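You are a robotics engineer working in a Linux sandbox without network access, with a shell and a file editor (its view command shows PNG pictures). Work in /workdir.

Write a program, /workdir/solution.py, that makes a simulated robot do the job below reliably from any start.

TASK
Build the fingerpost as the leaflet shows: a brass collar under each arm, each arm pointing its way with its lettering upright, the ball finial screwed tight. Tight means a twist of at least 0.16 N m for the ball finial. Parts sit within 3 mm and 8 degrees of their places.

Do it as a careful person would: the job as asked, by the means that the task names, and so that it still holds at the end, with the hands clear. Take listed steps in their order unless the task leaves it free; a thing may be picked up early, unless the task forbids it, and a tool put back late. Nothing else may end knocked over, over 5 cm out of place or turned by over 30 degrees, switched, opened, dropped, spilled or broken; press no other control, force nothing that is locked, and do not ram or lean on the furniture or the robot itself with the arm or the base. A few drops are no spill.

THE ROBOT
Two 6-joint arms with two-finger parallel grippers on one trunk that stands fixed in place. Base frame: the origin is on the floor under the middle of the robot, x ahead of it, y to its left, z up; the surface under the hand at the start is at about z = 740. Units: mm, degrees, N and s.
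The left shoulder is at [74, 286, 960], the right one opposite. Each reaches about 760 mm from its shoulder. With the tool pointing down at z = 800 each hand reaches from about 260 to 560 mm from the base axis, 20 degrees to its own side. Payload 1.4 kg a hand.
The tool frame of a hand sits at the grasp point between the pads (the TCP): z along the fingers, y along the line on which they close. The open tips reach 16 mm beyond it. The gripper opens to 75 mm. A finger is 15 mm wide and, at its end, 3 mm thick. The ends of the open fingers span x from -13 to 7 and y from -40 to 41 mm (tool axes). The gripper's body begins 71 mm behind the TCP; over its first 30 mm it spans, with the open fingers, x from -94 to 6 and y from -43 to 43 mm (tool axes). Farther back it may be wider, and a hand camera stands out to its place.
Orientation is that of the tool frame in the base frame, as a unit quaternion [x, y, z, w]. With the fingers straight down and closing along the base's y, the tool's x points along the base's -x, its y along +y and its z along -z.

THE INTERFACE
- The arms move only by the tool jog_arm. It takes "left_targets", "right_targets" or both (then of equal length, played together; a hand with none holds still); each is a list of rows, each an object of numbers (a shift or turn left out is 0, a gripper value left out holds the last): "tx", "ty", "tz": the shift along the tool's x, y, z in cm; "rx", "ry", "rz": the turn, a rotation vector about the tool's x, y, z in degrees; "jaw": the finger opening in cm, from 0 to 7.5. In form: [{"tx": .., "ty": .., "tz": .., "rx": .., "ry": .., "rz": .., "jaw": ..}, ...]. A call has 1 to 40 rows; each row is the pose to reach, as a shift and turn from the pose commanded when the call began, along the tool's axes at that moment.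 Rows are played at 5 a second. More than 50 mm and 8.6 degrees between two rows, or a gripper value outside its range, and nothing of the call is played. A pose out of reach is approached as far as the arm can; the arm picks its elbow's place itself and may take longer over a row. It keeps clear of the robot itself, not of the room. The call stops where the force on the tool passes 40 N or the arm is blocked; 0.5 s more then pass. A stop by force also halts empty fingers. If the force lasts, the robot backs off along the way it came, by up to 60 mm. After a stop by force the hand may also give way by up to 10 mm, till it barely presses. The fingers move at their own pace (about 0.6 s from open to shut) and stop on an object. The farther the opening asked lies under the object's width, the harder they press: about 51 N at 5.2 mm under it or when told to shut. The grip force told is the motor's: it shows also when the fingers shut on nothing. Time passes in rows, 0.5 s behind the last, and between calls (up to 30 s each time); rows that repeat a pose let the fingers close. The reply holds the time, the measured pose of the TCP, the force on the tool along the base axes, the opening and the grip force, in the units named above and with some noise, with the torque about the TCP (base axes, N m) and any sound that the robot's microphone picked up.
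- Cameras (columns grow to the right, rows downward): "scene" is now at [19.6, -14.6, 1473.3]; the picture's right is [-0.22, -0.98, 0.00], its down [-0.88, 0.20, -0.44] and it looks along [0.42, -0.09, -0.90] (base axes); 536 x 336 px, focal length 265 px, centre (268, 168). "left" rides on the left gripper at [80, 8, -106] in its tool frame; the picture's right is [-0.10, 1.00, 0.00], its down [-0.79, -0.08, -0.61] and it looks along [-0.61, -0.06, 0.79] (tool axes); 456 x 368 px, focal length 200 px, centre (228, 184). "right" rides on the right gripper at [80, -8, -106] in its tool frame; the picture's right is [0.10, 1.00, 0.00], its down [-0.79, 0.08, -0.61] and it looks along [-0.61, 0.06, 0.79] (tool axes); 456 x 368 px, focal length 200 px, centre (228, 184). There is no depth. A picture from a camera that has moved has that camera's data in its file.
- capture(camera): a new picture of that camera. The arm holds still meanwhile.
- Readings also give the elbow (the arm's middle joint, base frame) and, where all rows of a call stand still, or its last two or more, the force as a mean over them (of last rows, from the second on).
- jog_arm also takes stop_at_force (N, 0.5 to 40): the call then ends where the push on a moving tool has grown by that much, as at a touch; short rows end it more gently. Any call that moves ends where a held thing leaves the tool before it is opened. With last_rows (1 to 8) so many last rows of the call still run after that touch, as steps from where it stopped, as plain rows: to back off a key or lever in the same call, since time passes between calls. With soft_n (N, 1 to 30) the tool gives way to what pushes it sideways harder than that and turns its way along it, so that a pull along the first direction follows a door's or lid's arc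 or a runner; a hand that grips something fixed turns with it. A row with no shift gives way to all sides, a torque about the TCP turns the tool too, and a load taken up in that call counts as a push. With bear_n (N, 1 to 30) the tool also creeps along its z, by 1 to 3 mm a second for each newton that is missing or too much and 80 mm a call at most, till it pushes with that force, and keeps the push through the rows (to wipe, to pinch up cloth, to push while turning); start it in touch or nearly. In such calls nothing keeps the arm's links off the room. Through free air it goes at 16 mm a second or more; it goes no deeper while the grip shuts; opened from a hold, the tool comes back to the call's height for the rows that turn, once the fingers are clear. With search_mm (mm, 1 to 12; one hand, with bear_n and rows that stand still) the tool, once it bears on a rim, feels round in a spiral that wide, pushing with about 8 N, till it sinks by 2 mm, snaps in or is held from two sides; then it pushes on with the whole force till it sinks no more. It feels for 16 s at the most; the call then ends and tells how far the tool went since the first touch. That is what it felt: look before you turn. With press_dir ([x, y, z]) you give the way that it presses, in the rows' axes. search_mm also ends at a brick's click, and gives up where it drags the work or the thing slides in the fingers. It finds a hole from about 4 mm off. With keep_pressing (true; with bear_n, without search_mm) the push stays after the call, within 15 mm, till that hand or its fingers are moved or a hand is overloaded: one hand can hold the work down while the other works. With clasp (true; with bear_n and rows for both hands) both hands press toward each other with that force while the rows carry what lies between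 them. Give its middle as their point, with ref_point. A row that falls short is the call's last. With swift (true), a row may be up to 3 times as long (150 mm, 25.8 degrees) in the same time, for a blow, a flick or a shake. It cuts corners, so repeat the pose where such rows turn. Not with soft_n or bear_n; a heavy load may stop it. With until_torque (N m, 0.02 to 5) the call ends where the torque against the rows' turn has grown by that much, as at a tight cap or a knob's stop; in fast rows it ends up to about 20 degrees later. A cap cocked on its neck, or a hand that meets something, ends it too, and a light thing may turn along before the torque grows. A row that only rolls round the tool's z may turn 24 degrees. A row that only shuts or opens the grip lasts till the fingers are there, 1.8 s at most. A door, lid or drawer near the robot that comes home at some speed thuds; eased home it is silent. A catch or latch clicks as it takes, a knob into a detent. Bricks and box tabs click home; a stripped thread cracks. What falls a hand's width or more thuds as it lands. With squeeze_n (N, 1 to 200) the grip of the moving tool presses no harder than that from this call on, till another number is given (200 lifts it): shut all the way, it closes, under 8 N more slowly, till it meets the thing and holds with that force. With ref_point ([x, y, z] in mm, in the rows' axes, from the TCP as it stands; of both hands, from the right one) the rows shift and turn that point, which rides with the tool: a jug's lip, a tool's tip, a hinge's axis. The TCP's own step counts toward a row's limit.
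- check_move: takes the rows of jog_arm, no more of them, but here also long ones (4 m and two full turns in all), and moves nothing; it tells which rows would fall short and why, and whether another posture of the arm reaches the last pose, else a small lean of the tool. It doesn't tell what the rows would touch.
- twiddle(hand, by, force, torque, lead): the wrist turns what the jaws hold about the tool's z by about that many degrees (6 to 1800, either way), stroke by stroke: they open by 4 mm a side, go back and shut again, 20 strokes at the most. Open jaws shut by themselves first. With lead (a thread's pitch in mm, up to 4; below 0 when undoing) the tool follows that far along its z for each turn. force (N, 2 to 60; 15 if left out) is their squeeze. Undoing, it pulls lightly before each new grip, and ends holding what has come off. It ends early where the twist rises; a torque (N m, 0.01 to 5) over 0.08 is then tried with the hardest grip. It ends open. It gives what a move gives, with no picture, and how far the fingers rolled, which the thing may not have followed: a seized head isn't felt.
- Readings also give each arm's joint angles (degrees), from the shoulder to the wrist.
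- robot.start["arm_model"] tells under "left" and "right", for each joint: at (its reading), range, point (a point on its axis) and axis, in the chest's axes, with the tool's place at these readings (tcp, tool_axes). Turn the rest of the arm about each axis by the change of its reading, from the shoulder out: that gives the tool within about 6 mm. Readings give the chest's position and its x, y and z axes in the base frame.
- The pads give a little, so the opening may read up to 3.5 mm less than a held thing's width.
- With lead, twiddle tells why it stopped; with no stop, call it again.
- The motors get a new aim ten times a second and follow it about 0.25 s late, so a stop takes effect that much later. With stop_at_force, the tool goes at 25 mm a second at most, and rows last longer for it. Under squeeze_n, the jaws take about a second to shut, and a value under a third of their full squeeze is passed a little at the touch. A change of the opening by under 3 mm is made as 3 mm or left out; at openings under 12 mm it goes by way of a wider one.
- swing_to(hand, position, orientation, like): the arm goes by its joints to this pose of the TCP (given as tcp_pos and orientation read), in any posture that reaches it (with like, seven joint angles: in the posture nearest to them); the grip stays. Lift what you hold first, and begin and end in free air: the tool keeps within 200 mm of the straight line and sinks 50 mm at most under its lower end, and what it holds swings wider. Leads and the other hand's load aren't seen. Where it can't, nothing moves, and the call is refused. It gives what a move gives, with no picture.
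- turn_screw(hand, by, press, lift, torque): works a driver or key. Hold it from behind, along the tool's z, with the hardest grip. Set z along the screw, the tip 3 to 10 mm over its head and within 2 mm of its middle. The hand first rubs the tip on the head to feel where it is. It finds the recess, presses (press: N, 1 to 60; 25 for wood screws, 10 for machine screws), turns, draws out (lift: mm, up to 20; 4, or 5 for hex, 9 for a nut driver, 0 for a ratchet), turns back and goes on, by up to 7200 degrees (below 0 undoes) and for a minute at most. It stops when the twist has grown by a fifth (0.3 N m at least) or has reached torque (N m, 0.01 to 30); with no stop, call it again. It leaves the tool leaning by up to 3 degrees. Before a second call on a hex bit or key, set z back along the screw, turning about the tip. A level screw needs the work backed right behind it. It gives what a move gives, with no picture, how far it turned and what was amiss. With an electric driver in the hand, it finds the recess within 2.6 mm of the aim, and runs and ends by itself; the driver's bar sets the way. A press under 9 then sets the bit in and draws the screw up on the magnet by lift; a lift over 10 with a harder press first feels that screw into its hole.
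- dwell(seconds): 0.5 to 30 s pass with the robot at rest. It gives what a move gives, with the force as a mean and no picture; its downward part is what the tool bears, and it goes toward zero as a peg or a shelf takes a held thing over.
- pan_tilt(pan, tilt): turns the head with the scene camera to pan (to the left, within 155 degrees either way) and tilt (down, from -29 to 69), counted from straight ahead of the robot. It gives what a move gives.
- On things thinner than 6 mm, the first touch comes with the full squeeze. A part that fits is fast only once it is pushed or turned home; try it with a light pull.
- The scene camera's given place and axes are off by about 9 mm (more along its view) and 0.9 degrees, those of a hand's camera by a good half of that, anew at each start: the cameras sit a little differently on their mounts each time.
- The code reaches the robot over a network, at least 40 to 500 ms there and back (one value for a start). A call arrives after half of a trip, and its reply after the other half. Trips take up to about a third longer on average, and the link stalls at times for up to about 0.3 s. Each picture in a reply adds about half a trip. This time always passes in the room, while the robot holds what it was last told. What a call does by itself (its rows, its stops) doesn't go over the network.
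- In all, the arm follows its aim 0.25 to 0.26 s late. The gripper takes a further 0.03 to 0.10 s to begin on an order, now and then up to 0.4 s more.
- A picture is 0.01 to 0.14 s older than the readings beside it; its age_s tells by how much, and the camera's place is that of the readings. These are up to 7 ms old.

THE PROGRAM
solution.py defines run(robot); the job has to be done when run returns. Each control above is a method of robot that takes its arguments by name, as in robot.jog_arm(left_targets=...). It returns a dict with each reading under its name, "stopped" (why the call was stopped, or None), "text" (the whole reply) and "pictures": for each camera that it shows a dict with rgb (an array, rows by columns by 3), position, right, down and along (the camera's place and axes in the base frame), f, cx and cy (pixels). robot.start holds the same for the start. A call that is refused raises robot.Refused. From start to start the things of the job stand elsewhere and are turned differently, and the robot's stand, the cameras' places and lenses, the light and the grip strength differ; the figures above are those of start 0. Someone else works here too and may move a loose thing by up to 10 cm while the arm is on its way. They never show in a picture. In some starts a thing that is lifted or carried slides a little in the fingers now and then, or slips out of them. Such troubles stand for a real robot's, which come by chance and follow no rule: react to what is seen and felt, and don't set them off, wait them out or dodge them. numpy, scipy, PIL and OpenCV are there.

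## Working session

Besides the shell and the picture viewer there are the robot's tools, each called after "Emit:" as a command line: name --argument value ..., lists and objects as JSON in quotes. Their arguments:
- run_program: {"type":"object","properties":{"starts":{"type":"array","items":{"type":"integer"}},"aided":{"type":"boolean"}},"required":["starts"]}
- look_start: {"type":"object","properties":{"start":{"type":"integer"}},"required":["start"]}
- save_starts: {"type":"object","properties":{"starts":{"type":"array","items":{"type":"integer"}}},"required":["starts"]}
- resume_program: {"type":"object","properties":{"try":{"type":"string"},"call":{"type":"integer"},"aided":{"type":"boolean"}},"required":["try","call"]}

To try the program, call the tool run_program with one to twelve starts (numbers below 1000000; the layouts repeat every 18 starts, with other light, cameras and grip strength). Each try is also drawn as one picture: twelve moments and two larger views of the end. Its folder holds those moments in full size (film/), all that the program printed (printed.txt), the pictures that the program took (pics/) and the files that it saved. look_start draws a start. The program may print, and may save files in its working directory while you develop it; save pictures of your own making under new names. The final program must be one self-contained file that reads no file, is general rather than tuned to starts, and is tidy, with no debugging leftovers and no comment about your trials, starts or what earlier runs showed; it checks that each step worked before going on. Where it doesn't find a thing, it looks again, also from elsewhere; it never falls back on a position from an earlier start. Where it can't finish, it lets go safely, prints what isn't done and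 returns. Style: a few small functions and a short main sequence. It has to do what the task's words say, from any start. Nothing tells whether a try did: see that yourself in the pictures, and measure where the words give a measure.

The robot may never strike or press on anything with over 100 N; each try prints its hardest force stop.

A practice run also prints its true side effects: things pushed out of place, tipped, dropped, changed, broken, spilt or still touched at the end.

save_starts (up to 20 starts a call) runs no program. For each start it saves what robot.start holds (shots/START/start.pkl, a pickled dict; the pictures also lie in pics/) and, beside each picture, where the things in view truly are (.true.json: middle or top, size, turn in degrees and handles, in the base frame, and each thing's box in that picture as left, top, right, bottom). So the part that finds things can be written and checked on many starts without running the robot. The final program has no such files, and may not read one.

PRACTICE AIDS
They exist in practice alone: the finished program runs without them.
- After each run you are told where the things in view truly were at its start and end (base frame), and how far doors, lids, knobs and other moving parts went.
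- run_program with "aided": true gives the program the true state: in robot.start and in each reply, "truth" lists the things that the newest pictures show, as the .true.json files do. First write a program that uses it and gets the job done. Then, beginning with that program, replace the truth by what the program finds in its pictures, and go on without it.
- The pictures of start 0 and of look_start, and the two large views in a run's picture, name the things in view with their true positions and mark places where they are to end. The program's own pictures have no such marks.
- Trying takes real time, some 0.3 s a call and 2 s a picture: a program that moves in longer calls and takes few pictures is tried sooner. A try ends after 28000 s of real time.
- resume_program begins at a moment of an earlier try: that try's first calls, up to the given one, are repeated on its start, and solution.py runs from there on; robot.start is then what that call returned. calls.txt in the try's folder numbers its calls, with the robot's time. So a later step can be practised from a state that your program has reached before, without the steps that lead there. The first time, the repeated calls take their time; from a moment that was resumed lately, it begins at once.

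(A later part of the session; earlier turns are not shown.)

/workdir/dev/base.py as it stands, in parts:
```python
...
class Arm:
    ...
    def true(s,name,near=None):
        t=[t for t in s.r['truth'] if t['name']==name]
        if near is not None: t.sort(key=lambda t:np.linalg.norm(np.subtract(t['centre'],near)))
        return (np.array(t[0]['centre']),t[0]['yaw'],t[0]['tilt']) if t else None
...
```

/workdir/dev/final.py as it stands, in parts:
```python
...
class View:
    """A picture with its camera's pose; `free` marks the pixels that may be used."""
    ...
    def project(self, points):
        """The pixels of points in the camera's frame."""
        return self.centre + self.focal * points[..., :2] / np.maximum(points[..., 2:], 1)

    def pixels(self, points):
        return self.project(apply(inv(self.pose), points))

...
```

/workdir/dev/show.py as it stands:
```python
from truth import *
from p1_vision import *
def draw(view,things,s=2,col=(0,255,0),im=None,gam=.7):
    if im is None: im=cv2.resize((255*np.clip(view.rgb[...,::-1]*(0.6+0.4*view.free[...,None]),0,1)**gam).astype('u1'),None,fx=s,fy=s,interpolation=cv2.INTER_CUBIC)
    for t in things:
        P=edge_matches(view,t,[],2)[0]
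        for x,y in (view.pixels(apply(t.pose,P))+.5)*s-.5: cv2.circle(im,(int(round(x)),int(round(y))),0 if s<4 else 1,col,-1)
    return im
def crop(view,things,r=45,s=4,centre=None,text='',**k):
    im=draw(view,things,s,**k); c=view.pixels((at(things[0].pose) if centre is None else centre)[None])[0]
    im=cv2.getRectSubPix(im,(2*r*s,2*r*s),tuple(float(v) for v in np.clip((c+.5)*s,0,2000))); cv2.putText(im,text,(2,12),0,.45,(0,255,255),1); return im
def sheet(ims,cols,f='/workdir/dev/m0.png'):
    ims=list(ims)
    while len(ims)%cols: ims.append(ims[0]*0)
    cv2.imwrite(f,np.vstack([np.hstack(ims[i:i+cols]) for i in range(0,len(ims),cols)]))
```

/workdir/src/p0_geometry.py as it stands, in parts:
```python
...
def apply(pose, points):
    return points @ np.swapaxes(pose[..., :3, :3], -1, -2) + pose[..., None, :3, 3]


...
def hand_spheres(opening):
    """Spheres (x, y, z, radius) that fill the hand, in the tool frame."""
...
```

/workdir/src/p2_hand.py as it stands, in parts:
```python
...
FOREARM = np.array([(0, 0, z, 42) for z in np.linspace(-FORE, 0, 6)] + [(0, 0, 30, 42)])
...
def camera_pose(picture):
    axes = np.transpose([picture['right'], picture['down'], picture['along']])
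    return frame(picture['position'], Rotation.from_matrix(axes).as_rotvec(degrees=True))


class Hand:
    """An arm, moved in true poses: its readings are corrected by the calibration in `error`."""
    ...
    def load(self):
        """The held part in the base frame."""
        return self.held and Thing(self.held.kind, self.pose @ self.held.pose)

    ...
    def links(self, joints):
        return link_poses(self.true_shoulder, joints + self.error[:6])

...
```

View /workdir/runs/032_start16/film.png

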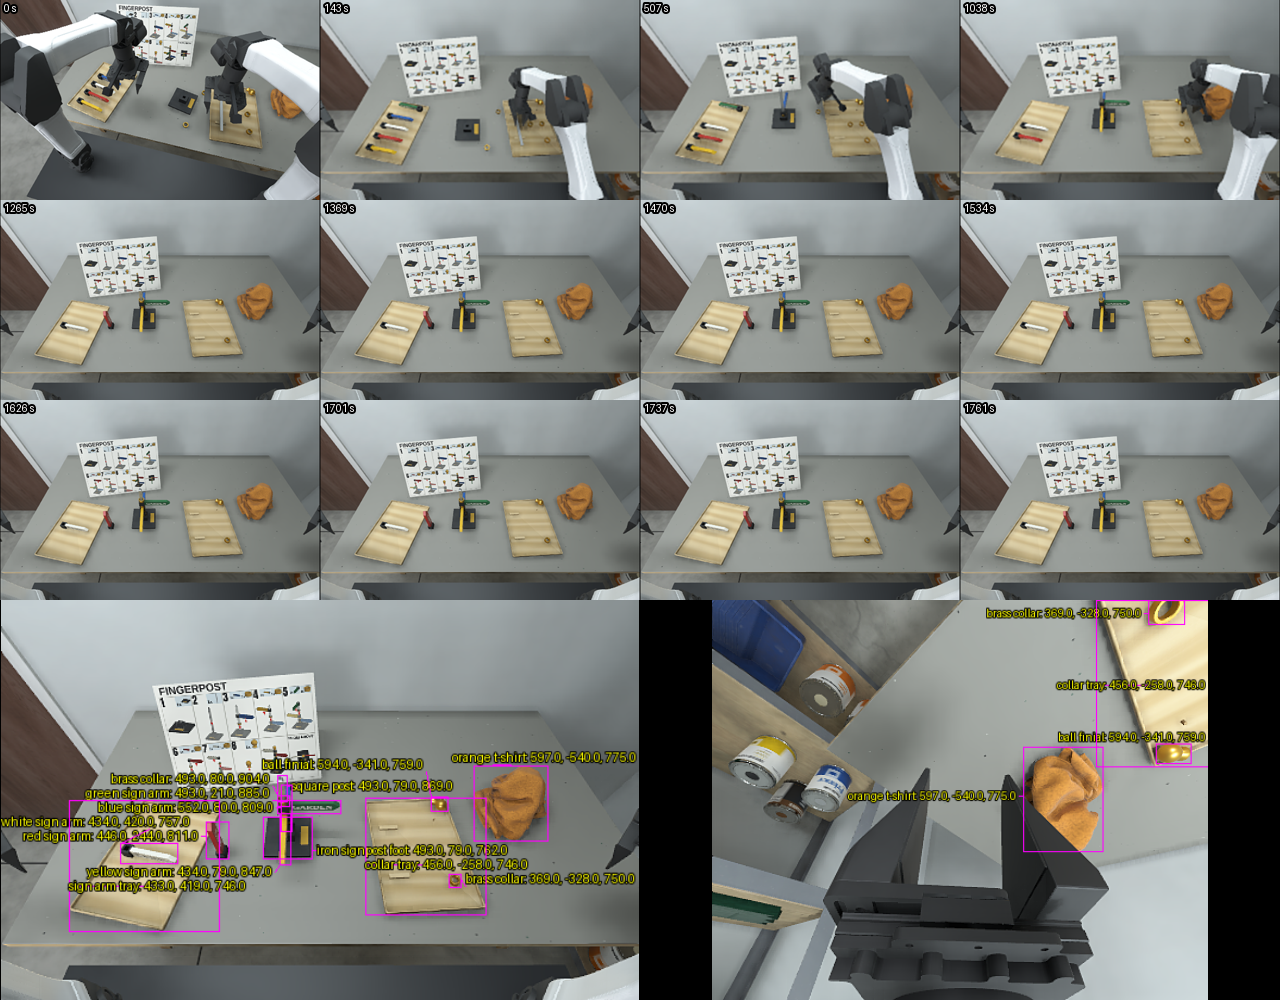

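```bash
cd /workdir && awk '{n=$1; gsub(/[\[\]]/,"",n)} (n>=209 && n<=300) || (n>=484 && n<=600) || (n>=764 && n<=880)' runs/032_start16/log.txt | grep -v " spot " | cut -c1-200
```

```text
 209  303s   seat post 0.85 0.25 [ 1.9 -1.1  0.5  0.1  0.4  0.5] ERR [ 1.1 -0.4  0.5] 0.4
 209  303s CHECKPOINT 12 cpu 38 
 212  307s locate collar 30 0.8 0.94 ERR [-1.3 -0.5  0.2]
 212  307s plan collar hand 1 cost 0.6 take 0.0/0.0 w 48 final [494.6  90.6 929.9] q [-44.  37. 101.  16.  24.  35.] [-29.  28.  68.  55. -15. -26.] 
 214  313s     route 25 3 2 [40.  21.9] 
 220  322s pregrasp collar 0.89 like 0.96 [ 1.1 -4.   0.2 -0.1  0.   0. ] ERR [-0.2 -4.5  0.4]
 224  326s   grip [ 0.5 -0.4 -1.  -0.3 -0.2  0. ] [-3.9  3.7  5. ] 
 227  330s   lifted 24.2 [ 0.1  0.1 -2.3] 
 227  330s     route 25 13 2 [21.7 20.6] 
 236  345s   views (81, 163, 2.7) own -1.0 
 237  345s   base post 0.86 [ 1.2 -2.   2.8 -0.1  0.7  0.7] 
 237  345s   base post 0.89 [-0.2 -2.7  0.2  0.3  0.1 -1. ] 
 237  345s   part collar 0.85 [-1.1  1.5 -0.9 -2.  -1.5  0.2] REL [ 1.2 -0.4  1.7] true [-1.  1. 26.] 
 244  352s   at rim [ 0.8  1.3  3.6 -0.2 -0.5 -0. ] [ 8.5 -5.1  3. ] 
 245  355s   pressed [-0.9 -0.3 -7.1 -0.1 -0.4 -0.6] [-0.4  0.2 -1.3] 
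 249  364s   lowered [ 1.1 -0.5  5.6 -0.2 -0.7  0.1] [ 4.4 -3.   1.4] 
      [250] heard: thud
 251  366s     route 25 5 3 [21.  28.7] 
 254  372s   seat collar 0.88 0.68 [ 0.6 -0.4 -0.3 -0.2  0.   0.1] ERR [ 0.6  0.1 -0.3]
 254  372s CHECKPOINT 11 cpu 41 
 254  372s     route 25 1 2 [26. 40.] 
 257  376s locate blue 30 0.47 0.93 ERR [-2.8 -0.   1.7] 0.9
 257  376s   beside green 0.96 ERR [-2.1 -2.   1.3] 0.4
 257  376s   beside white 0.91 ERR [-2.8  1.9 -0.2] 0.7
 257  376s plan blue hand 1 cost 7.3 take 0.4/0.0 w 34 stage [336.8 223.5 753. ] q [ -1.  46.  83.  50. -13. 101.] [-37.  54.  70.  71.  -6.  36.] 
 263  387s pregrasp blue 0.9 like 0.54 [ 3.5 -0.1  0.5  0.1 -0.  -0. ] ERR [ 0.6 -0.1  2.1] 0.9
 268  393s   grip [ 0.2 -0.2  0.7 -0.1  0.1  0.1] [3.1 0.  1.1] 
 271  396s   lifted 11.5 [-6.   0.8 -1.7] 
 271  396s     route 25 34 2 [23.5 19.9] 
      [273] the left forearm leant on something, up to 5 N
 275  403s   put [-0.   0.3 -2.5 -0.1  0.1 -0.3] [ 0.3 -0.6  2.5] 
      [280] MOVED iron signpost foot (array([494.,  86., 762.]), 3.0, 0) -> (array([493.,  79., 762.]), 0.0, 0)
      [280] MOVED blue sign arm (array([490., 409., 757.]), -101.0, 0) -> (array([356., 162., 753.]), -73.0, 0)
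 280  409s locate blue 30 0.54 0.9 ERR [-2.2 -2.   1.2] 0.3
 280  409s plan blue hand 1 cost 0.7 take 0.1/0.0 w 46 final [494.6  90.6 937.1] q [ -4.  22. 126.  19.  35.  66.] [-28.  29.  67.  55. -15. -26.] 
 285  414s pregrasp blue 0.95 like 0.70 [ 1.6  0.3 -0.6  0.1  0.2 -0.2] ERR [-0.7 -1.8  0.4] 0.2
 290  419s   grip [-0.1 -0.2  0.3 -0.1  0.1  0.1] [-1.5  0.4  1.5] 
 292  422s   lifted 23.5 [-1.5 -0.5 -3.5] 
 292  422s     route 25 54 4 [14.6 20.5] 
 484  684s   seat yellow 0.72 0.6 [ -2.2 -10.1   0.1  -0.3  -2.1  -1.8] ERR [ 0.8 -2.9 -0.1] 2.7
 484  684s CHECKPOINT 8 cpu 70 
 489  692s locate collar 30 0.88 0.95 ERR [-1.5  0.2  0.4]
 489  692s   beside rests 0.75 
 489  692s   beside collar 0.95 ERR [-1.9 -0.6 -0.9]
 489  692s plan collar hand 0 cost 1.5 take 0.1/0.0 w 48 final [494.6  90.6 929.9] q [ 14.  27. 121.  -4.  24.  36.] [42. 39. 53. 44. -5. -2.] 
 495  698s pregrasp collar 0.94 like 0.93 [-0.1 -0.3 -0.   0.   0.  -0. ] ERR [-1.6 -0.   0.4]
 497  700s   grip [ 0.7 -0.5 -0.2  0.3 -0.1  0.1] [ 0.7 -0.3  1.7] 
 499  703s   lifted 24.7 [-0.4 -0.5 -2.6] 
 499  703s     route 25 17 2 [18.1 20.6] 
 507  715s   views (-51, 163, 2.1) own 51.0 
 508  715s   base post 0.22 [ 0.2 -2.2  1.5  0.4 -0.5  0.3] 
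 508  715s TROUBLE fit the collar under the green arm the post part is not where it was 
 519  732s   put [-2.7  0.7  0.2  0.1  0.6  0.1] [-0.9 -0.3  3.4] 
 525  739s     route 25 41 2 [40.  31.2] 
 529  746s follow foot 0.86 [ 2.5 -7.6 -1.3  0.3  0.9 -2.7] ERR [ 3.9 -1.2 -1.3] 0.7
 529  746s     route 25 37 2 [30.8 40. ] 
 537  763s   seat collar 0.28 -0.15 [-0.5  1.3 -4.8 -0.1  0.   0. ] ERR [ 4.1 -0.7 33.2]
 539  768s     route 25 9 2 [40.  28.7] 
 543  774s   seat collar 0.49 -0.17 [ 0.7 -0.4  0.5 -0.1 -0.1  0.1] ERR [ 5.2 -2.5 38.5]
 543  774s     route 25 9 2 [31.5 40. ] 
 546  779s locate collar 30 0.9 0.85 ERR [-1.4  0.6  0.6]
 546  779s   beside rests 0.63 
 546  779s   beside collar 0.91 ERR [-1.8 -1.  -1.2]
 546  779s plan collar hand 0 cost 1.4 take 0.1/0.0 w 48 final [497.2  83.  929.9] q [  9.  26. 125. -14.  11.  15.] [41. 38. 54. 43. -4. -1.] 
 552  785s pregrasp collar 0.93 like 0.93 [-0.8 -0.6 -0.1  0.1  0.1 -0. ] ERR [-2.1  0.   0.4]
 554  787s   grip [ 0.2 -0.2 -0.6  0.2 -0.2 -0.1] [-0.7  0.3  1.3] 
 556  790s   lifted 24.2 [ 0.4 -0.5 -2. ] 
 556  790s     route 25 4 2 [19.  20.6] 
 564  802s   views (-51, 163, 2.5) own 47.0 
 565  802s   base post 0.27 [-1.  -0.6  0.   0.3 -0.4 -0.3] 
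 565  802s TROUBLE fit the collar under the green arm the post part is not where it was 
 574  817s   put [-3.6 -0.1 -0.6 -0.1  0.8  0.2] [-2.8 -0.1  3.7] 
 580  824s     route 25 10 2 [40.  32.1] 
 584  832s follow foot 0.82 [-0.6  0.3 -1.3  0.3  0.3 -0. ] ERR [ 3.1 -0.9 -1.3] 0.7
 584  832s     route 25 18 2 [33.7 40. ] 
 589  841s     route 25 46 3 [40.  28.2] 
 592  849s   seat collar 0.51 0.05 [-2.8  1.1 -7.6 -0.  -0.   0. ] ERR [ 1.2 -0.7 30.4]
 592  849s     route 25 40 3 [28. 40.] 
 594  855s     route 25 21 2 [40.  28.8] 
 598  862s   seat collar 0.48 -0.07 [-2.6  0.8 -6.4 -0.  -0.   0. ] ERR [ 1.4 -0.9 31.6]
 598  862s     route 25 3 2 [28.7 40. ] 
 764 1083s   seat collar 0.91 0.66 [-0.4  0.1  0.1  0.3  0.1 -0.1] ERR [ 2.5 -1.6  0.1]
 764 1083s CHECKPOINT 5 cpu 109 
 770 1092s locate red 30 0.63 0.87 ERR [-2.8 -3.   1.4] 1.0
 770 1092s   beside white 0.88 ERR [-1.2 -3.   1.2] 1.3
 770 1092s plan red hand 1 cost 7.2 take 0.2/0.0 w 46 stage [325.3 265.2 753. ] q [ 36.  49.  73.  63.   5. -42.] [   5.   23.  125.   34.    7. -101.] 
 775 1100s pregrasp red 0.92 like 0.69 [-0.5  0.1  0.3  0.1 -0.1  0.8] ERR [-2.4 -3.   1.5] 0.2
 778 1104s   grip [-0.2 -0.6 -0.2 -0.1  0.4 -0.2] [ 0.1 -0.1  2.2] 
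      [781] stopped in row 1 (left hand): the held thing left the tool; the commanded pose is now the measured one
 781 1108s TROUBLE fit the red arm stopped in row 1 (left hand): the held thing left the tool; the commanded pose is now the measured one 
      [788] MOVED red sign arm (array([376., 432., 757.]), -101.0, 0) -> (array([404., 427., 754.]), -102.0, 90)
 788 1114s     route 25 10 2 [40. 32.] 
 792 1122s follow foot 0.85 [-1.8  0.8 -0.8 -0.  -0.3  0.2] ERR [ 1.   0.  -0.8] 0.5
 792 1122s     route 25 21 2 [31.6 40. ] 
 800 1138s   seat red 0.18 -0.0 [ 0.7 -0.2  1.6  0.   0.   0.3] ERR [ 149.9 -348.4  170.5] 101.8
 802 1144s     route 25 30 2 [40.  28.3] 
 806 1152s   seat red 0.67 -0.08 [-0.2 -1.2  1.   0.  -0.   1.1] ERR [ 148.9 -348.6  170. ] 102.6
 806 1152s     route 25 3 2 [27.3 40. ] 
 812 1163s locate red 30 0.52 0.87 ERR [-2.5 -3.1  2.5] 1.2
 812 1163s   beside white 0.82 ERR [-0.3 -2.2 -0.3] 1.1
 812 1163s plan red hand 1 cost 16.6 take 3.7/2.2 w 38 stage [442.1 248.6 752. ] q [  4.  27. 118.  18. -34. -66.] [ 17.  48.  76.  74.  50. -66.] 
 818 1175s pregrasp red 0.73 like 0.44 [ 0.3 -3.8  1.8  0.5 -0.1 -0.5] ERR [-2.7 -6.8  3.7] 1.9
 823 1180s   grip [ 0.5 -0.8  0.8 -0.1 -0.2 -0.1] [-0.8 -0.1 -2.8] 
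 825 1183s   lifted 25.2 [ 0.1  0.2 -3.5] 
 825 1183s     route 25 31 3 [16.8 20. ] 
 828 1189s   inspect 0.72 [-2.1 -2.5 -0.8  0.8 -2.1  0.8] 
 830 1192s   put [-2.4  3.5 -7.5  1.6  0.2 -0.7] [-2.6 -1.5  3.5] 
 832 1195s     route 25 2 2 [29.7 38.1] 
 835 1199s locate red 30 0.14 0.28 ERR [ 27.5  25.3 -59. ] 136.9
 835 1199s locate red 130 0.16 0.31 ERR [ 39.4  24.4 -59. ] 167.5
 842 1210s locate red 30 0.15 0.26 ERR [ 45.6  22.2 -58. ] 144.7
 842 1210s locate red 130 0.24 0.5 ERR [ -4.   42.7 -59. ] 86.1
 849 1225s locate red 30 0.18 0.23 ERR [ 20.3  58.2 -58. ] 112.7
 849 1225s locate red 130 0.29 0.62 ERR [ -9.2 -50.6 -59.1] 81.6
 856 1238s locate red 30 0.1 0.29 ERR [-241.9  327.   -58. ] 163.1
 856 1238s locate red 130 0.11 0.14 ERR [-343.1  256.8  -58. ] 88.9
 863 1249s locate red 30 0.08 0.25 ERR [-294.8  281.1  -59. ] 90.8
 863 1249s locate red 130 0.06 0.35 ERR [-236.2  343.2  -59. ] 89.7
 870 1260s locate red 30 0.08 0.18 ERR [-284.5 -634.2  -59. ] 34.9
 870 1260s locate red 130 0.11 0.2 ERR [-266.1 -625.1  -59. ] 60.2
 874 1265s TROUBLE fit the red arm no red part in sight 
 876 1269s     route 25 63 3 [40.  32.1] 
 880 1277s follow foot 0.89 [ 2.2 -0.6 -1.1  0.2  0.9 -0.1] ERR [ 3.6 -0.7 -1.1] 0.7
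 880 1277s     route 25 13 2 [29.1 40. ] 
```

```bash
cd /workdir && grep -n "TROUBLE\|MOVED\|CHECK\|leant\|stroke\|reach" runs/032_start5/log.txt | cut -c1-200; sed -n 1,5p runs/032_start16/calls.txt | cut -c1-300
```

```text
53:  65   68s CHECKPOINT 14 cpu 21 
60:      [94] MOVED iron signpost foot (array([446.,  21., 762.]), 11.0, 0) -> (array([382.,   0., 762.]), 0.0, 0)
62:  94  112s CHECKPOINT 13 cpu 23 
84: 141  173s CHECKPOINT 12 cpu 28 
103: 185  228s CHECKPOINT 11 cpu 32 
122: 227  290s CHECKPOINT 10 cpu 37 
143: 267  342s CHECKPOINT 9 cpu 41 
154:      [292] MOVED yellow sign arm (array([271., 371., 757.]), -90.0, 0) -> (array([338., 179., 753.]), -161.0, 0)
181: 346  442s CHECKPOINT 8 cpu 50 
208: 402  510s CHECKPOINT 7 cpu 56 
219:      [426] MOVED green sign arm (array([552., 235., 753.]), -151.0, 0) -> (array([354., 119., 753.]), -171.0, 0)
237: 469  608s CHECKPOINT 6 cpu 68 
256: 509  660s CHECKPOINT 5 cpu 72 
265:      [533] MOVED red sign arm (array([329., 370., 757.]), -90.0, 0) -> (array([453., 177., 753.]), -30.0, 0)
282: 572  738s CHECKPOINT 4 cpu 80 
299: 611  790s CHECKPOINT 3 cpu 84 
316: 653  850s CHECKPOINT 2 cpu 90 
339: 717  972s   stroke 53.9 [-0.02, -0.08, 0.05] [-3.8  0.9 -2. ] [-0.3 -1.2  0.6  0.2  0.1  0.6] 
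340: 721  988s   stroke 30.6 [-0.1, -0.09, 0.1] [-4.6  2.  -0.3] [ 1.4 -0.6  0.1  0.2 -0.6  0.5] 
341: 726 1004s   stroke 30.5 [-0.08, -0.07, 0.14] [-6.9  4.6 -4.9] [ 0.5 -1.2 -0.8  0.3 -0.6 -0.1] 
342: 732 1022s   stroke 30.5 [-0.07, -0.07, 0.12] [-3.5  1.6 -1.9] [ 1.8 -0.8 -0.3  0.1 -0.6  0.7] 
343: 737 1038s   stroke 30.4 [-0.07, -0.11, 0.08] [-6.3  2.8 -5.5] [ 1.3 -0.7 -0.7  0.1 -0.6  0.4] 
344: 742 1055s   stroke 30.4 [-0.12, -0.17, 0.08] [-3.6  1.7 -5.3] [ 1.1 -0.8  0.1 -0.1 -0.9  0.4] 
345: 747 1072s   stroke 30.5 [0.0, -0.01, 0.11] [-4.8  2.7  0.4] [ 1.3 -0.6  0.6 -0.1 -0.9  0.4] 
346: 752 1088s   stroke 30.5 [-0.03, -0.1, 0.14] [-7.7  2.8  0.1] [ 1.4 -0.4  0.6 -0.  -0.5  0.7] 
347: 756 1105s   stroke 30.4 [0.0, -0.16, 0.12] [-1.2 -0.2 -1.4] [ 1.8  0.4 -0.7  0.1 -0.9  0.6] 
348: 761 1121s   stroke 30.5 [0.01, -0.04, 0.08] [-3.1  0.7  0.4] [ 1.6 -0.   0.4  0.  -0.7  0.4] 
349: 766 1138s   stroke 30.5 [-0.01, -0.06, 0.13] [-3.1  0.4 -0.3] [ 1.7 -0.  -0.1  0.2 -0.6  0.5] 
350: 770 1153s   stroke 30.6 [-0.04, -0.07, 0.09] [-4.1  0.4 -0.3] [ 1.5 -0.   0.6  0.  -0.6  0.5] 
351: 775 1169s   stroke 30.5 [-0.01, -0.08, 0.1] [-4.   1.3 -0.5] [ 1.5 -0.3  0.5 -0.1 -0.7  0.6] 
352: 780 1186s   stroke 30.6 [-0.06, -0.07, 0.15] [-5.7  3.1 -4.1] [ 1.4 -0.1 -0.   0.2 -0.5  0.3] 
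353: 785 1202s   stroke 30.5 [0.03, -0.06, 0.13] [-2.8  0.9  0.4] [ 1.4 -0.6  0.7 -0.1 -0.6  0.5] 
354: 789 1218s   stroke 30.6 [-0.05, -0.1, 0.09] [-3.7  1.9 -3.6] [ 1.9  0.1 -0.1  0.2 -0.4  0.7] 
355: 794 1234s   stroke 30.5 [-0.08, -0.08, 0.1] [-6.7  1.7 -3.7] [ 1.9  0.1 -0.1  0.1 -0.8  0.4] 
356: 799 1251s   stroke 30.5 [-0.04, -0.09, 0.08] [-2.5  1.3 -2.6] [ 1.4 -0.5  0.4 -0.  -0.8  0.4] 
357: 804 1267s   stroke 30.5 [0.0, -0.1, 0.11] [-2.8  2.2 -1.9] [ 1.9  0.4 -1.3  0.4 -0.6  0.5] 
358: 809 1284s   stroke 30.5 [-0.06, -0.08, 0.09] [-3.9  1.7 -0.3] [ 1.2 -0.4  0.  -0.  -0.4  0.3] 
359: 814 1300s   stroke 30.6 [0.0, -0.04, 0.06] [ 2.5 -2.3  1.1] [ 1.9 -0.3 -0.1  0.1 -0.7  0.2] 
360: 819 1316s   stroke 30.6 [-0.02, -0.05, 0.43] [-3.9  0.5 -3. ] [ 2.7 -0.1 -0.3  0.5 -0.2  2. ] 
361: 824 1332s   stroke 30.6 [0.04, -0.09, 0.42] [-7.   3.7 -4.5] [ 2.8 -0.1  0.7  0.4 -0.2  1.7] 
363: 829 1336s CHECKPOINT 1 cpu 115 
364: 831 1342s CHECKPOINT 0 cpu 115 
1 0.1 s check_move
2 3.5 s jog_arm
3 3.7 s check_move
4 6.5 s jog_arm
5 7.8 s pan_tilt
```

```bash
cd /workdir && ls runs/032_start16/pics | head -30 | tr '\n' ' '; echo; ls runs/032_start16/d | tr '\n' ' '; cat dev/truth.py; sed -n 270,276p runs/032_start16/calls.txt; sed -n 776,783p runs/032_start16/calls.txt; python - <<'E'
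import json,glob
for s in sorted(glob.glob('shots/*'),key=lambda s:int(s.split('/')[1])):
    T={}
    for f in glob.glob(s+'/pics/*.true.json'):
        j=json.load(open(f)); j=j if isinstance(j,list) else j['things']
        for t in j:
            if 'sign arm' in t['name'] and 'tray' not in t['name']: T[t['name']]=t['tilt']
    print(s,list(T.values()),end='; ')
E
```

```text
000_left.json 000_left.png 000_right.json 000_right.png 000_scene.json 000_scene.png 007_scene.json 007_scene.png 013_right.json 013_right.png 016_right.json 016_right.png 019_right.json 019_right.png 023_right.json 023_right.png 026_right.json 026_right.png 029_right.json 029_right.png 033_right.json 033_right.png 036_right.json 036_right.png 045_left.json 045_left.png 049_left.json 049_left.png 052_left.json 052_left.png 
0031_cal.pkl 0059_cal.pkl 0078_pregrasp.pkl 0111_pregrasp.pkl 0128_align.pkl 0147_follow foot.pkl 0155_seat.pkl 0161_seat.pkl 0175_pregrasp.pkl 0193_align.pkl 0209_seat.pkl 0220_pregrasp.pkl 0237_align.pkl 0254_seat.pkl 0263_pregrasp.pkl 0285_pregrasp.pkl 0303_align.pkl 0319_align.pkl 0335_align.pkl 0352_seat.pkl 0368_pregrasp.pkl 0385_align.pkl 0392_align.pkl 0408_align.pkl 0425_seat.pkl 0434_pregrasp.pkl 0449_align.pkl 0467_align.pkl 0484_seat.pkl 0495_pregrasp.pkl 0508_align.pkl 0529_follow foot.pkl 0537_seat.pkl 0543_seat.pkl 0552_pregrasp.pkl 0565_align.pkl 0584_follow foot.pkl 0592_seat.pkl 0598_seat.pkl 0606_pregrasp.pkl 0623_align.pkl 0639_seat.pkl 0650_pregrasp.pkl 0674_pregrasp.pkl 0691_align.pkl 0707_align.pkl 0724_seat.pkl 0735_pregrasp.pkl 0748_align.pkl 0764_seat.pkl 0775_pregrasp.pkl 0792_follow foot.pkl 0800_seat.pkl 0806_seat.pkl 0818_pregrasp.pkl 0880_follow foot.pkl 0888_seat.pkl 0894_seat.pkl 0945_follow foot.pkl 0953_seat.pkl 0960_seat.pkl 1010_follow foot.pkl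 1017_seat.pkl 1023_seat.pkl 1074_follow foot.pkl 1081_seat.pkl 1087_seat.pkl import sys,json,glob,pickle; sys.path.insert(0,'/workdir/src')
from p0_geometry import *
np.set_printoptions(precision=1,suppress=True,linewidth=220)
def thing_of(t):
    n=t['name']; c=np.array(t['centre'],float)
    if t.get('size') is None: return None
    yaw,tilt=t['yaw'],t['tilt']; R=turn(Z,yaw)
    if 'foot' in n: return Thing('foot',frame(c-22*Z)@turn(Z,yaw-90))
    if n.endswith('sign arm'): return Thing(n.split()[0],frame(c)@R@turn(X,tilt)@frame(-59*X))
    if 'collar' in n and 'tray' not in n: return Thing('collar',frame(c)@R@turn(X,tilt))
    if 'post' in n and 'leaflet' not in n: return Thing('post',frame(c)@R@turn(X,tilt)@frame(105*Z))
    if 'finial' in n: return Thing('finial',frame(c)@R@turn(X,-tilt)@frame(5*Z))
    if 'tray' in n: return Thing('tray',frame([c[0],c[1],740])@turn(Z,yaw+90))
    if 'leaflet' in n: return Thing('leaflet',frame([c[0],c[1],740])@turn(Z,yaw+90)@frame(-96.5*X))
def things_of(ts): return [x for x in map(thing_of,ts) if x]
def layout(s):
    tr={}
    for f in glob.glob(f'/workdir/shots/{s}/pics/*.true.json'):
        for t in json.load(open(f))['things']: tr[(t['name'],tuple(t['centre']))]=t
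    return things_of(tr.values())
if __name__=='__main__':
  for s in range(18):
    L=layout(s); g=lambda k:[t for t in L if t.kind==k]
    f=lambda t,ax:'(%d,%d,%d)'%(*at(t.pose)[:2],yaw_of(t.pose[:3,ax]*(1 if ax==0 else -1)))
    print(s,'foot',*[f(t,0) for t in g('foot')],'green',*[f(t,0) for t in g('green')],'fin',*[f(t,2) for t in g('finial')],'leaf',*[f(t,0) for t in g('leaflet')],'trays',*[f(t,0) for t in g('tray')],'collars',*sorted(['(%d,%d)'%tuple(at(t.pose)[:2]) for t in g('collar') if at(t.pose)[2]<748]))
270 395.1 s jog_arm
271 395.9 s jog_arm
272 396.7 s check_move
273 400.5 s jog_arm
274 401.9 s jog_arm
275 403.4 s jog_arm
276 404.4 s jog_arm
776 1102.0 s jog_arm
777 1102.8 s jog_arm
778 1103.9 s jog_arm
779 1104.9 s jog_arm
780 1106.3 s jog_arm
781 1107.5 s jog_arm
782 1108.3 s jog_arm
783 1109.5 s jog_arm
shots/0 [0, 0, 0, 0, 0]; shots/1 [0, 0, 0, 0, 0]; shots/2 [0, 0, 0, 0, 0]; shots/3 [0, 0, 0, 0]; shots/4 [0, 0, 0, 0, 0]; shots/5 [0, 0, 0, 0, 0]; shots/6 [0, 0, 0, 0, 0]; shots/7 [0, 0, 0, 0, 0]; shots/8 [0, 0, 0, 0, 0]; shots/9 [0, 0, 0, 0, 0]; shots/10 [0, 0, 0, 0, 0]; shots/11 [0, 0, 0, 0, 0]; shots/12 [0, 0, 0, 0, 0]; shots/13 [0, 0, 0, 0, 0]; shots/14 [0, 0, 0, 0, 0]; shots/15 [0, 0, 0, 0, 0]; shots/16 [0, 0, 0, 0, 0]; shots/17 [0, 0, 0, 0, 0]; 
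```

```bash
cd /workdir/dev && export OMP_NUM_THREADS=1 && cat > t1.py <<'E'
from pic import *
R='/workdir/runs/032_start16/d/'
ims=[]
for f in ('0508_align','0565_align'):
    d=load(R+f+'.pkl')
    for v in d['views']: ims.append(draw(v,[d['base'],d['part']],1))
for f in ('0818_pregrasp','0775_pregrasp','0484_seat','0764_seat','0352_seat'):
    d=load(R+f+'.pkl'); ims.append(draw(d['view'],[],1))
sheet(ims,3)
E
python t1.py
```

```text
(no output)
```

View /workdir/dev/m0.png

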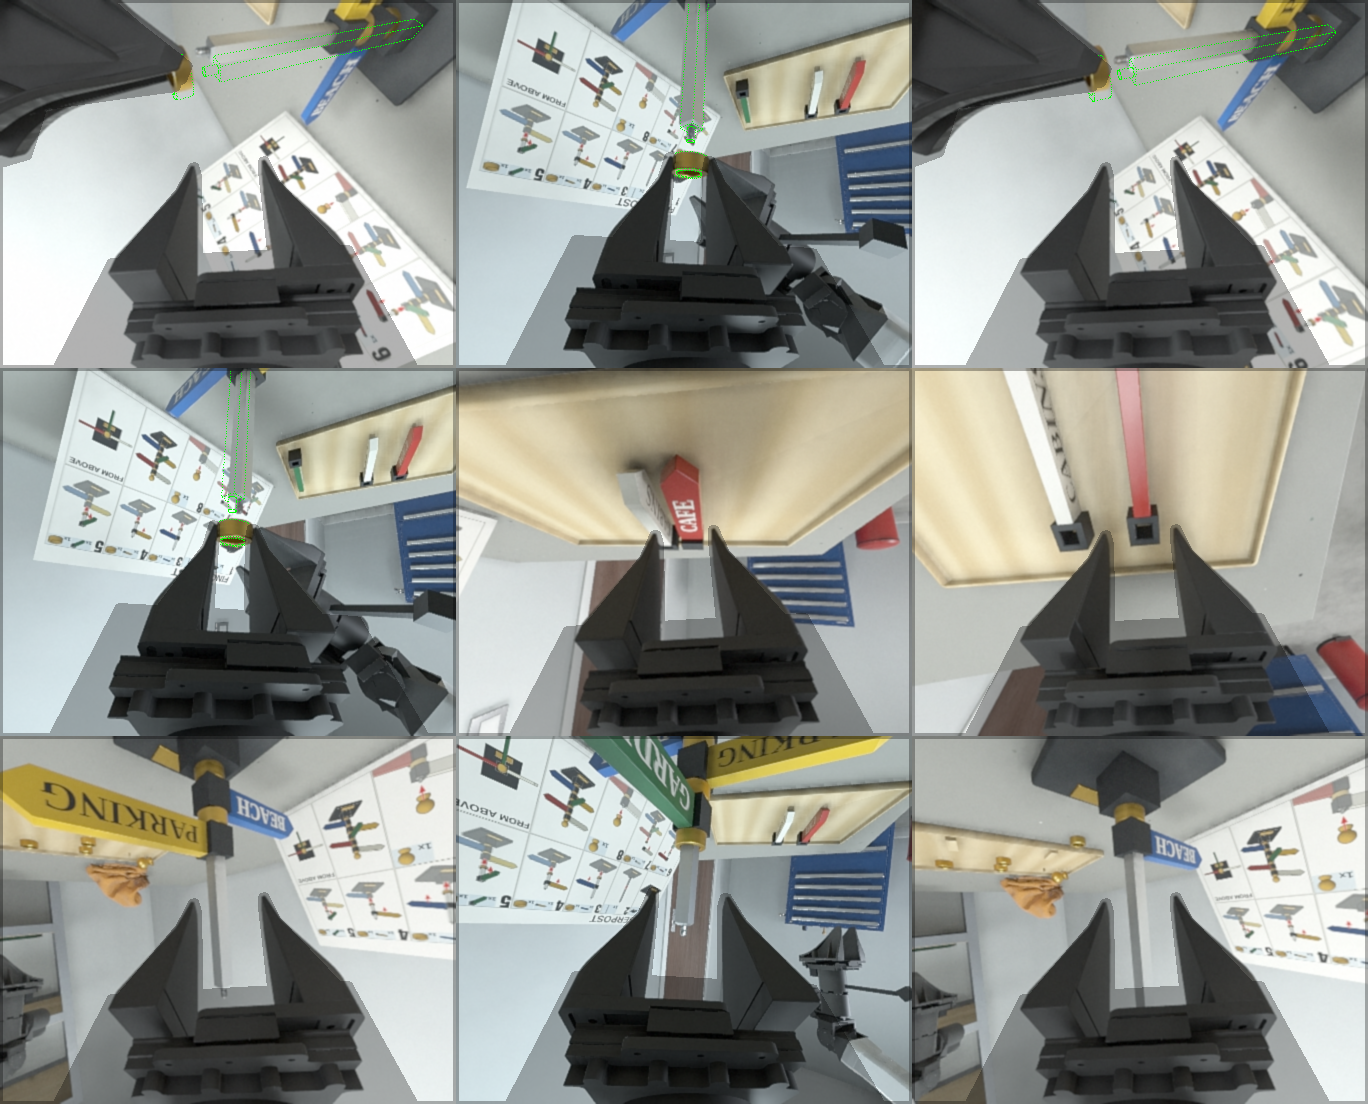

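```bash
cd /workdir/dev && export OMP_NUM_THREADS=1 && cat > t2.py <<'E'
from pic import *
from p2_hand import *
import sys
def spheres_of(h,j):
    L=h.links(j); out=[]
    for pose,s in ((L[5],hand_spheres(h.opening)),(L[2],FOREARM)):
        out.append(np.c_[apply(pose,s[:,:3]),s[:,3]])
    return np.vstack(out),L
class R: pass
ims=[]
for s in (16,0):
    r=R(); r.start=pickle.load(open(f'/workdir/shots/{s}/start.pkl','rb'))
    p=r.start['pictures']['scene']; v=View(p,camera_pose(p),p); k=3
    im=cv2.resize((255*v.rgb[...,::-1]**.6).astype('u1'),None,fx=k,fy=k,interpolation=cv2.INTER_CUBIC)
    for n in ('left','right'):
        h=Hand(r,n); S,L=spheres_of(h,h.joints)
        for x in S[S[:,3]>9]:
            c=apply(inv(v.pose),x[None,:3])[0]; u=(v.project(c)+.5)*k
            cv2.circle(im,tuple(int(a) for a in u),int(k*v.focal*x[3]/c[2]),(0,255,0),1)
        P=(v.pixels(at(np.array(L)))+.5)*k
        cv2.polylines(im,[np.int32(P)],False,(0,0,255),2)
    ims.append(im[:620])
sheet(ims,1)
E
python t2.py
```

```text
(no output)
```

View /workdir/dev/m0.png

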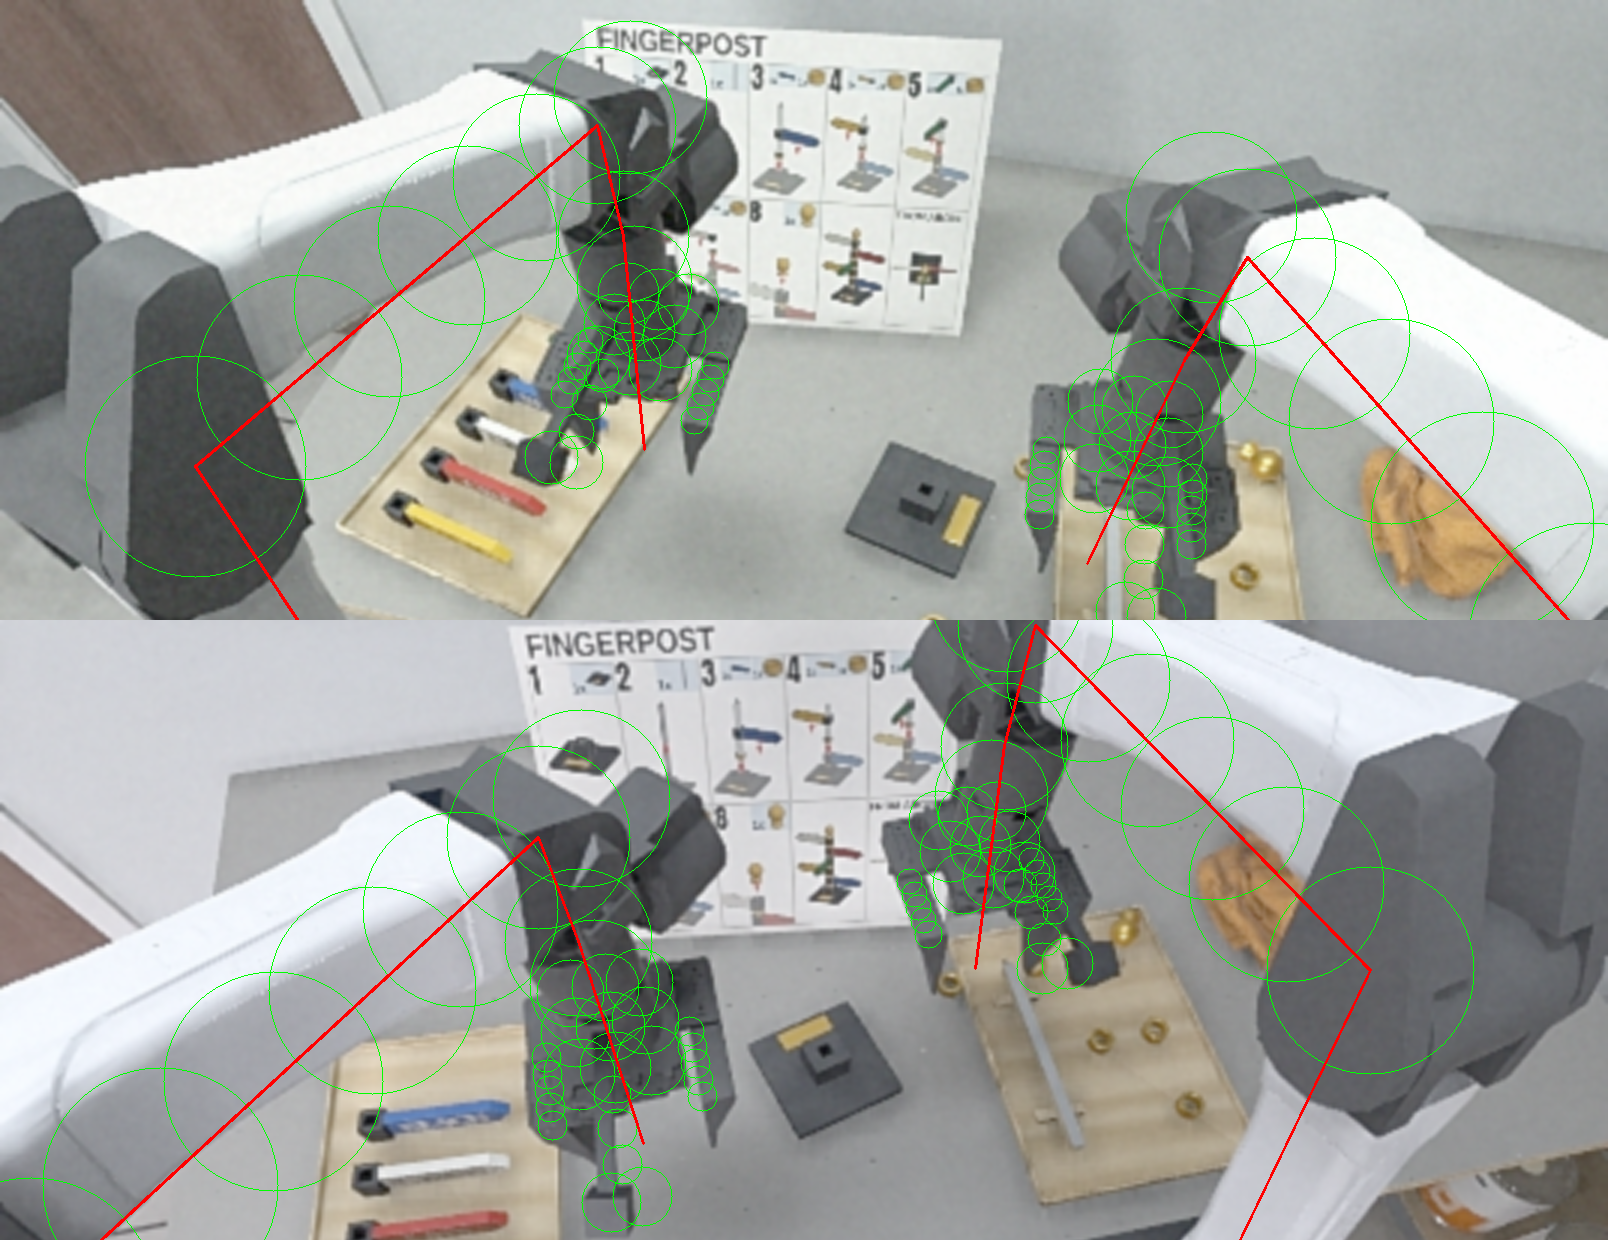

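```bash
cd /workdir/dev && export OMP_NUM_THREADS=1 && cat > t2.py <<'E'
from pic import *
from p2_hand import *
import sys
FOREARM=np.array([(0.2*z,0,z,42) for z in np.linspace(-240,0,7)]+[(0,0,-FORE,48)])
WR=np.array([(-72,0,0,42),(-60,0,-35,40),(-25,0,-74,42),(0,0,-37,40),(0,0,-95,36)])
def spheres_of(h,j):
    L=h.links(j); out=[]
    for pose,s in ((L[3],WR),(L[2],FOREARM)):
        out.append(np.c_[apply(pose,s[:,:3]),s[:,3]])
    return np.vstack(out),L
class R: pass
ims=[]
for s in (16,0,3,7):
    r=R(); r.start=pickle.load(open(f'/workdir/shots/{s}/start.pkl','rb'))
    p=r.start['pictures']['scene']; v=View(p,camera_pose(p),p); k=2
    im=cv2.resize((255*v.rgb[...,::-1]**.6).astype('u1'),None,fx=k,fy=k,interpolation=cv2.INTER_CUBIC)
    for n in ('left','right'):
        h=Hand(r,n); S,L=spheres_of(h,h.joints)
        for x in S[S[:,3]>9]:
            c=apply(inv(v.pose),x[None,:3])[0]; u=(v.project(c)+.5)*k
            cv2.circle(im,tuple(int(a) for a in u),int(k*v.focal*x[3]/c[2]),(0,255,0),1)
    ims.append(im[:300])
sheet(ims,1)
E
python t2.py
```

```text
(no output)
```

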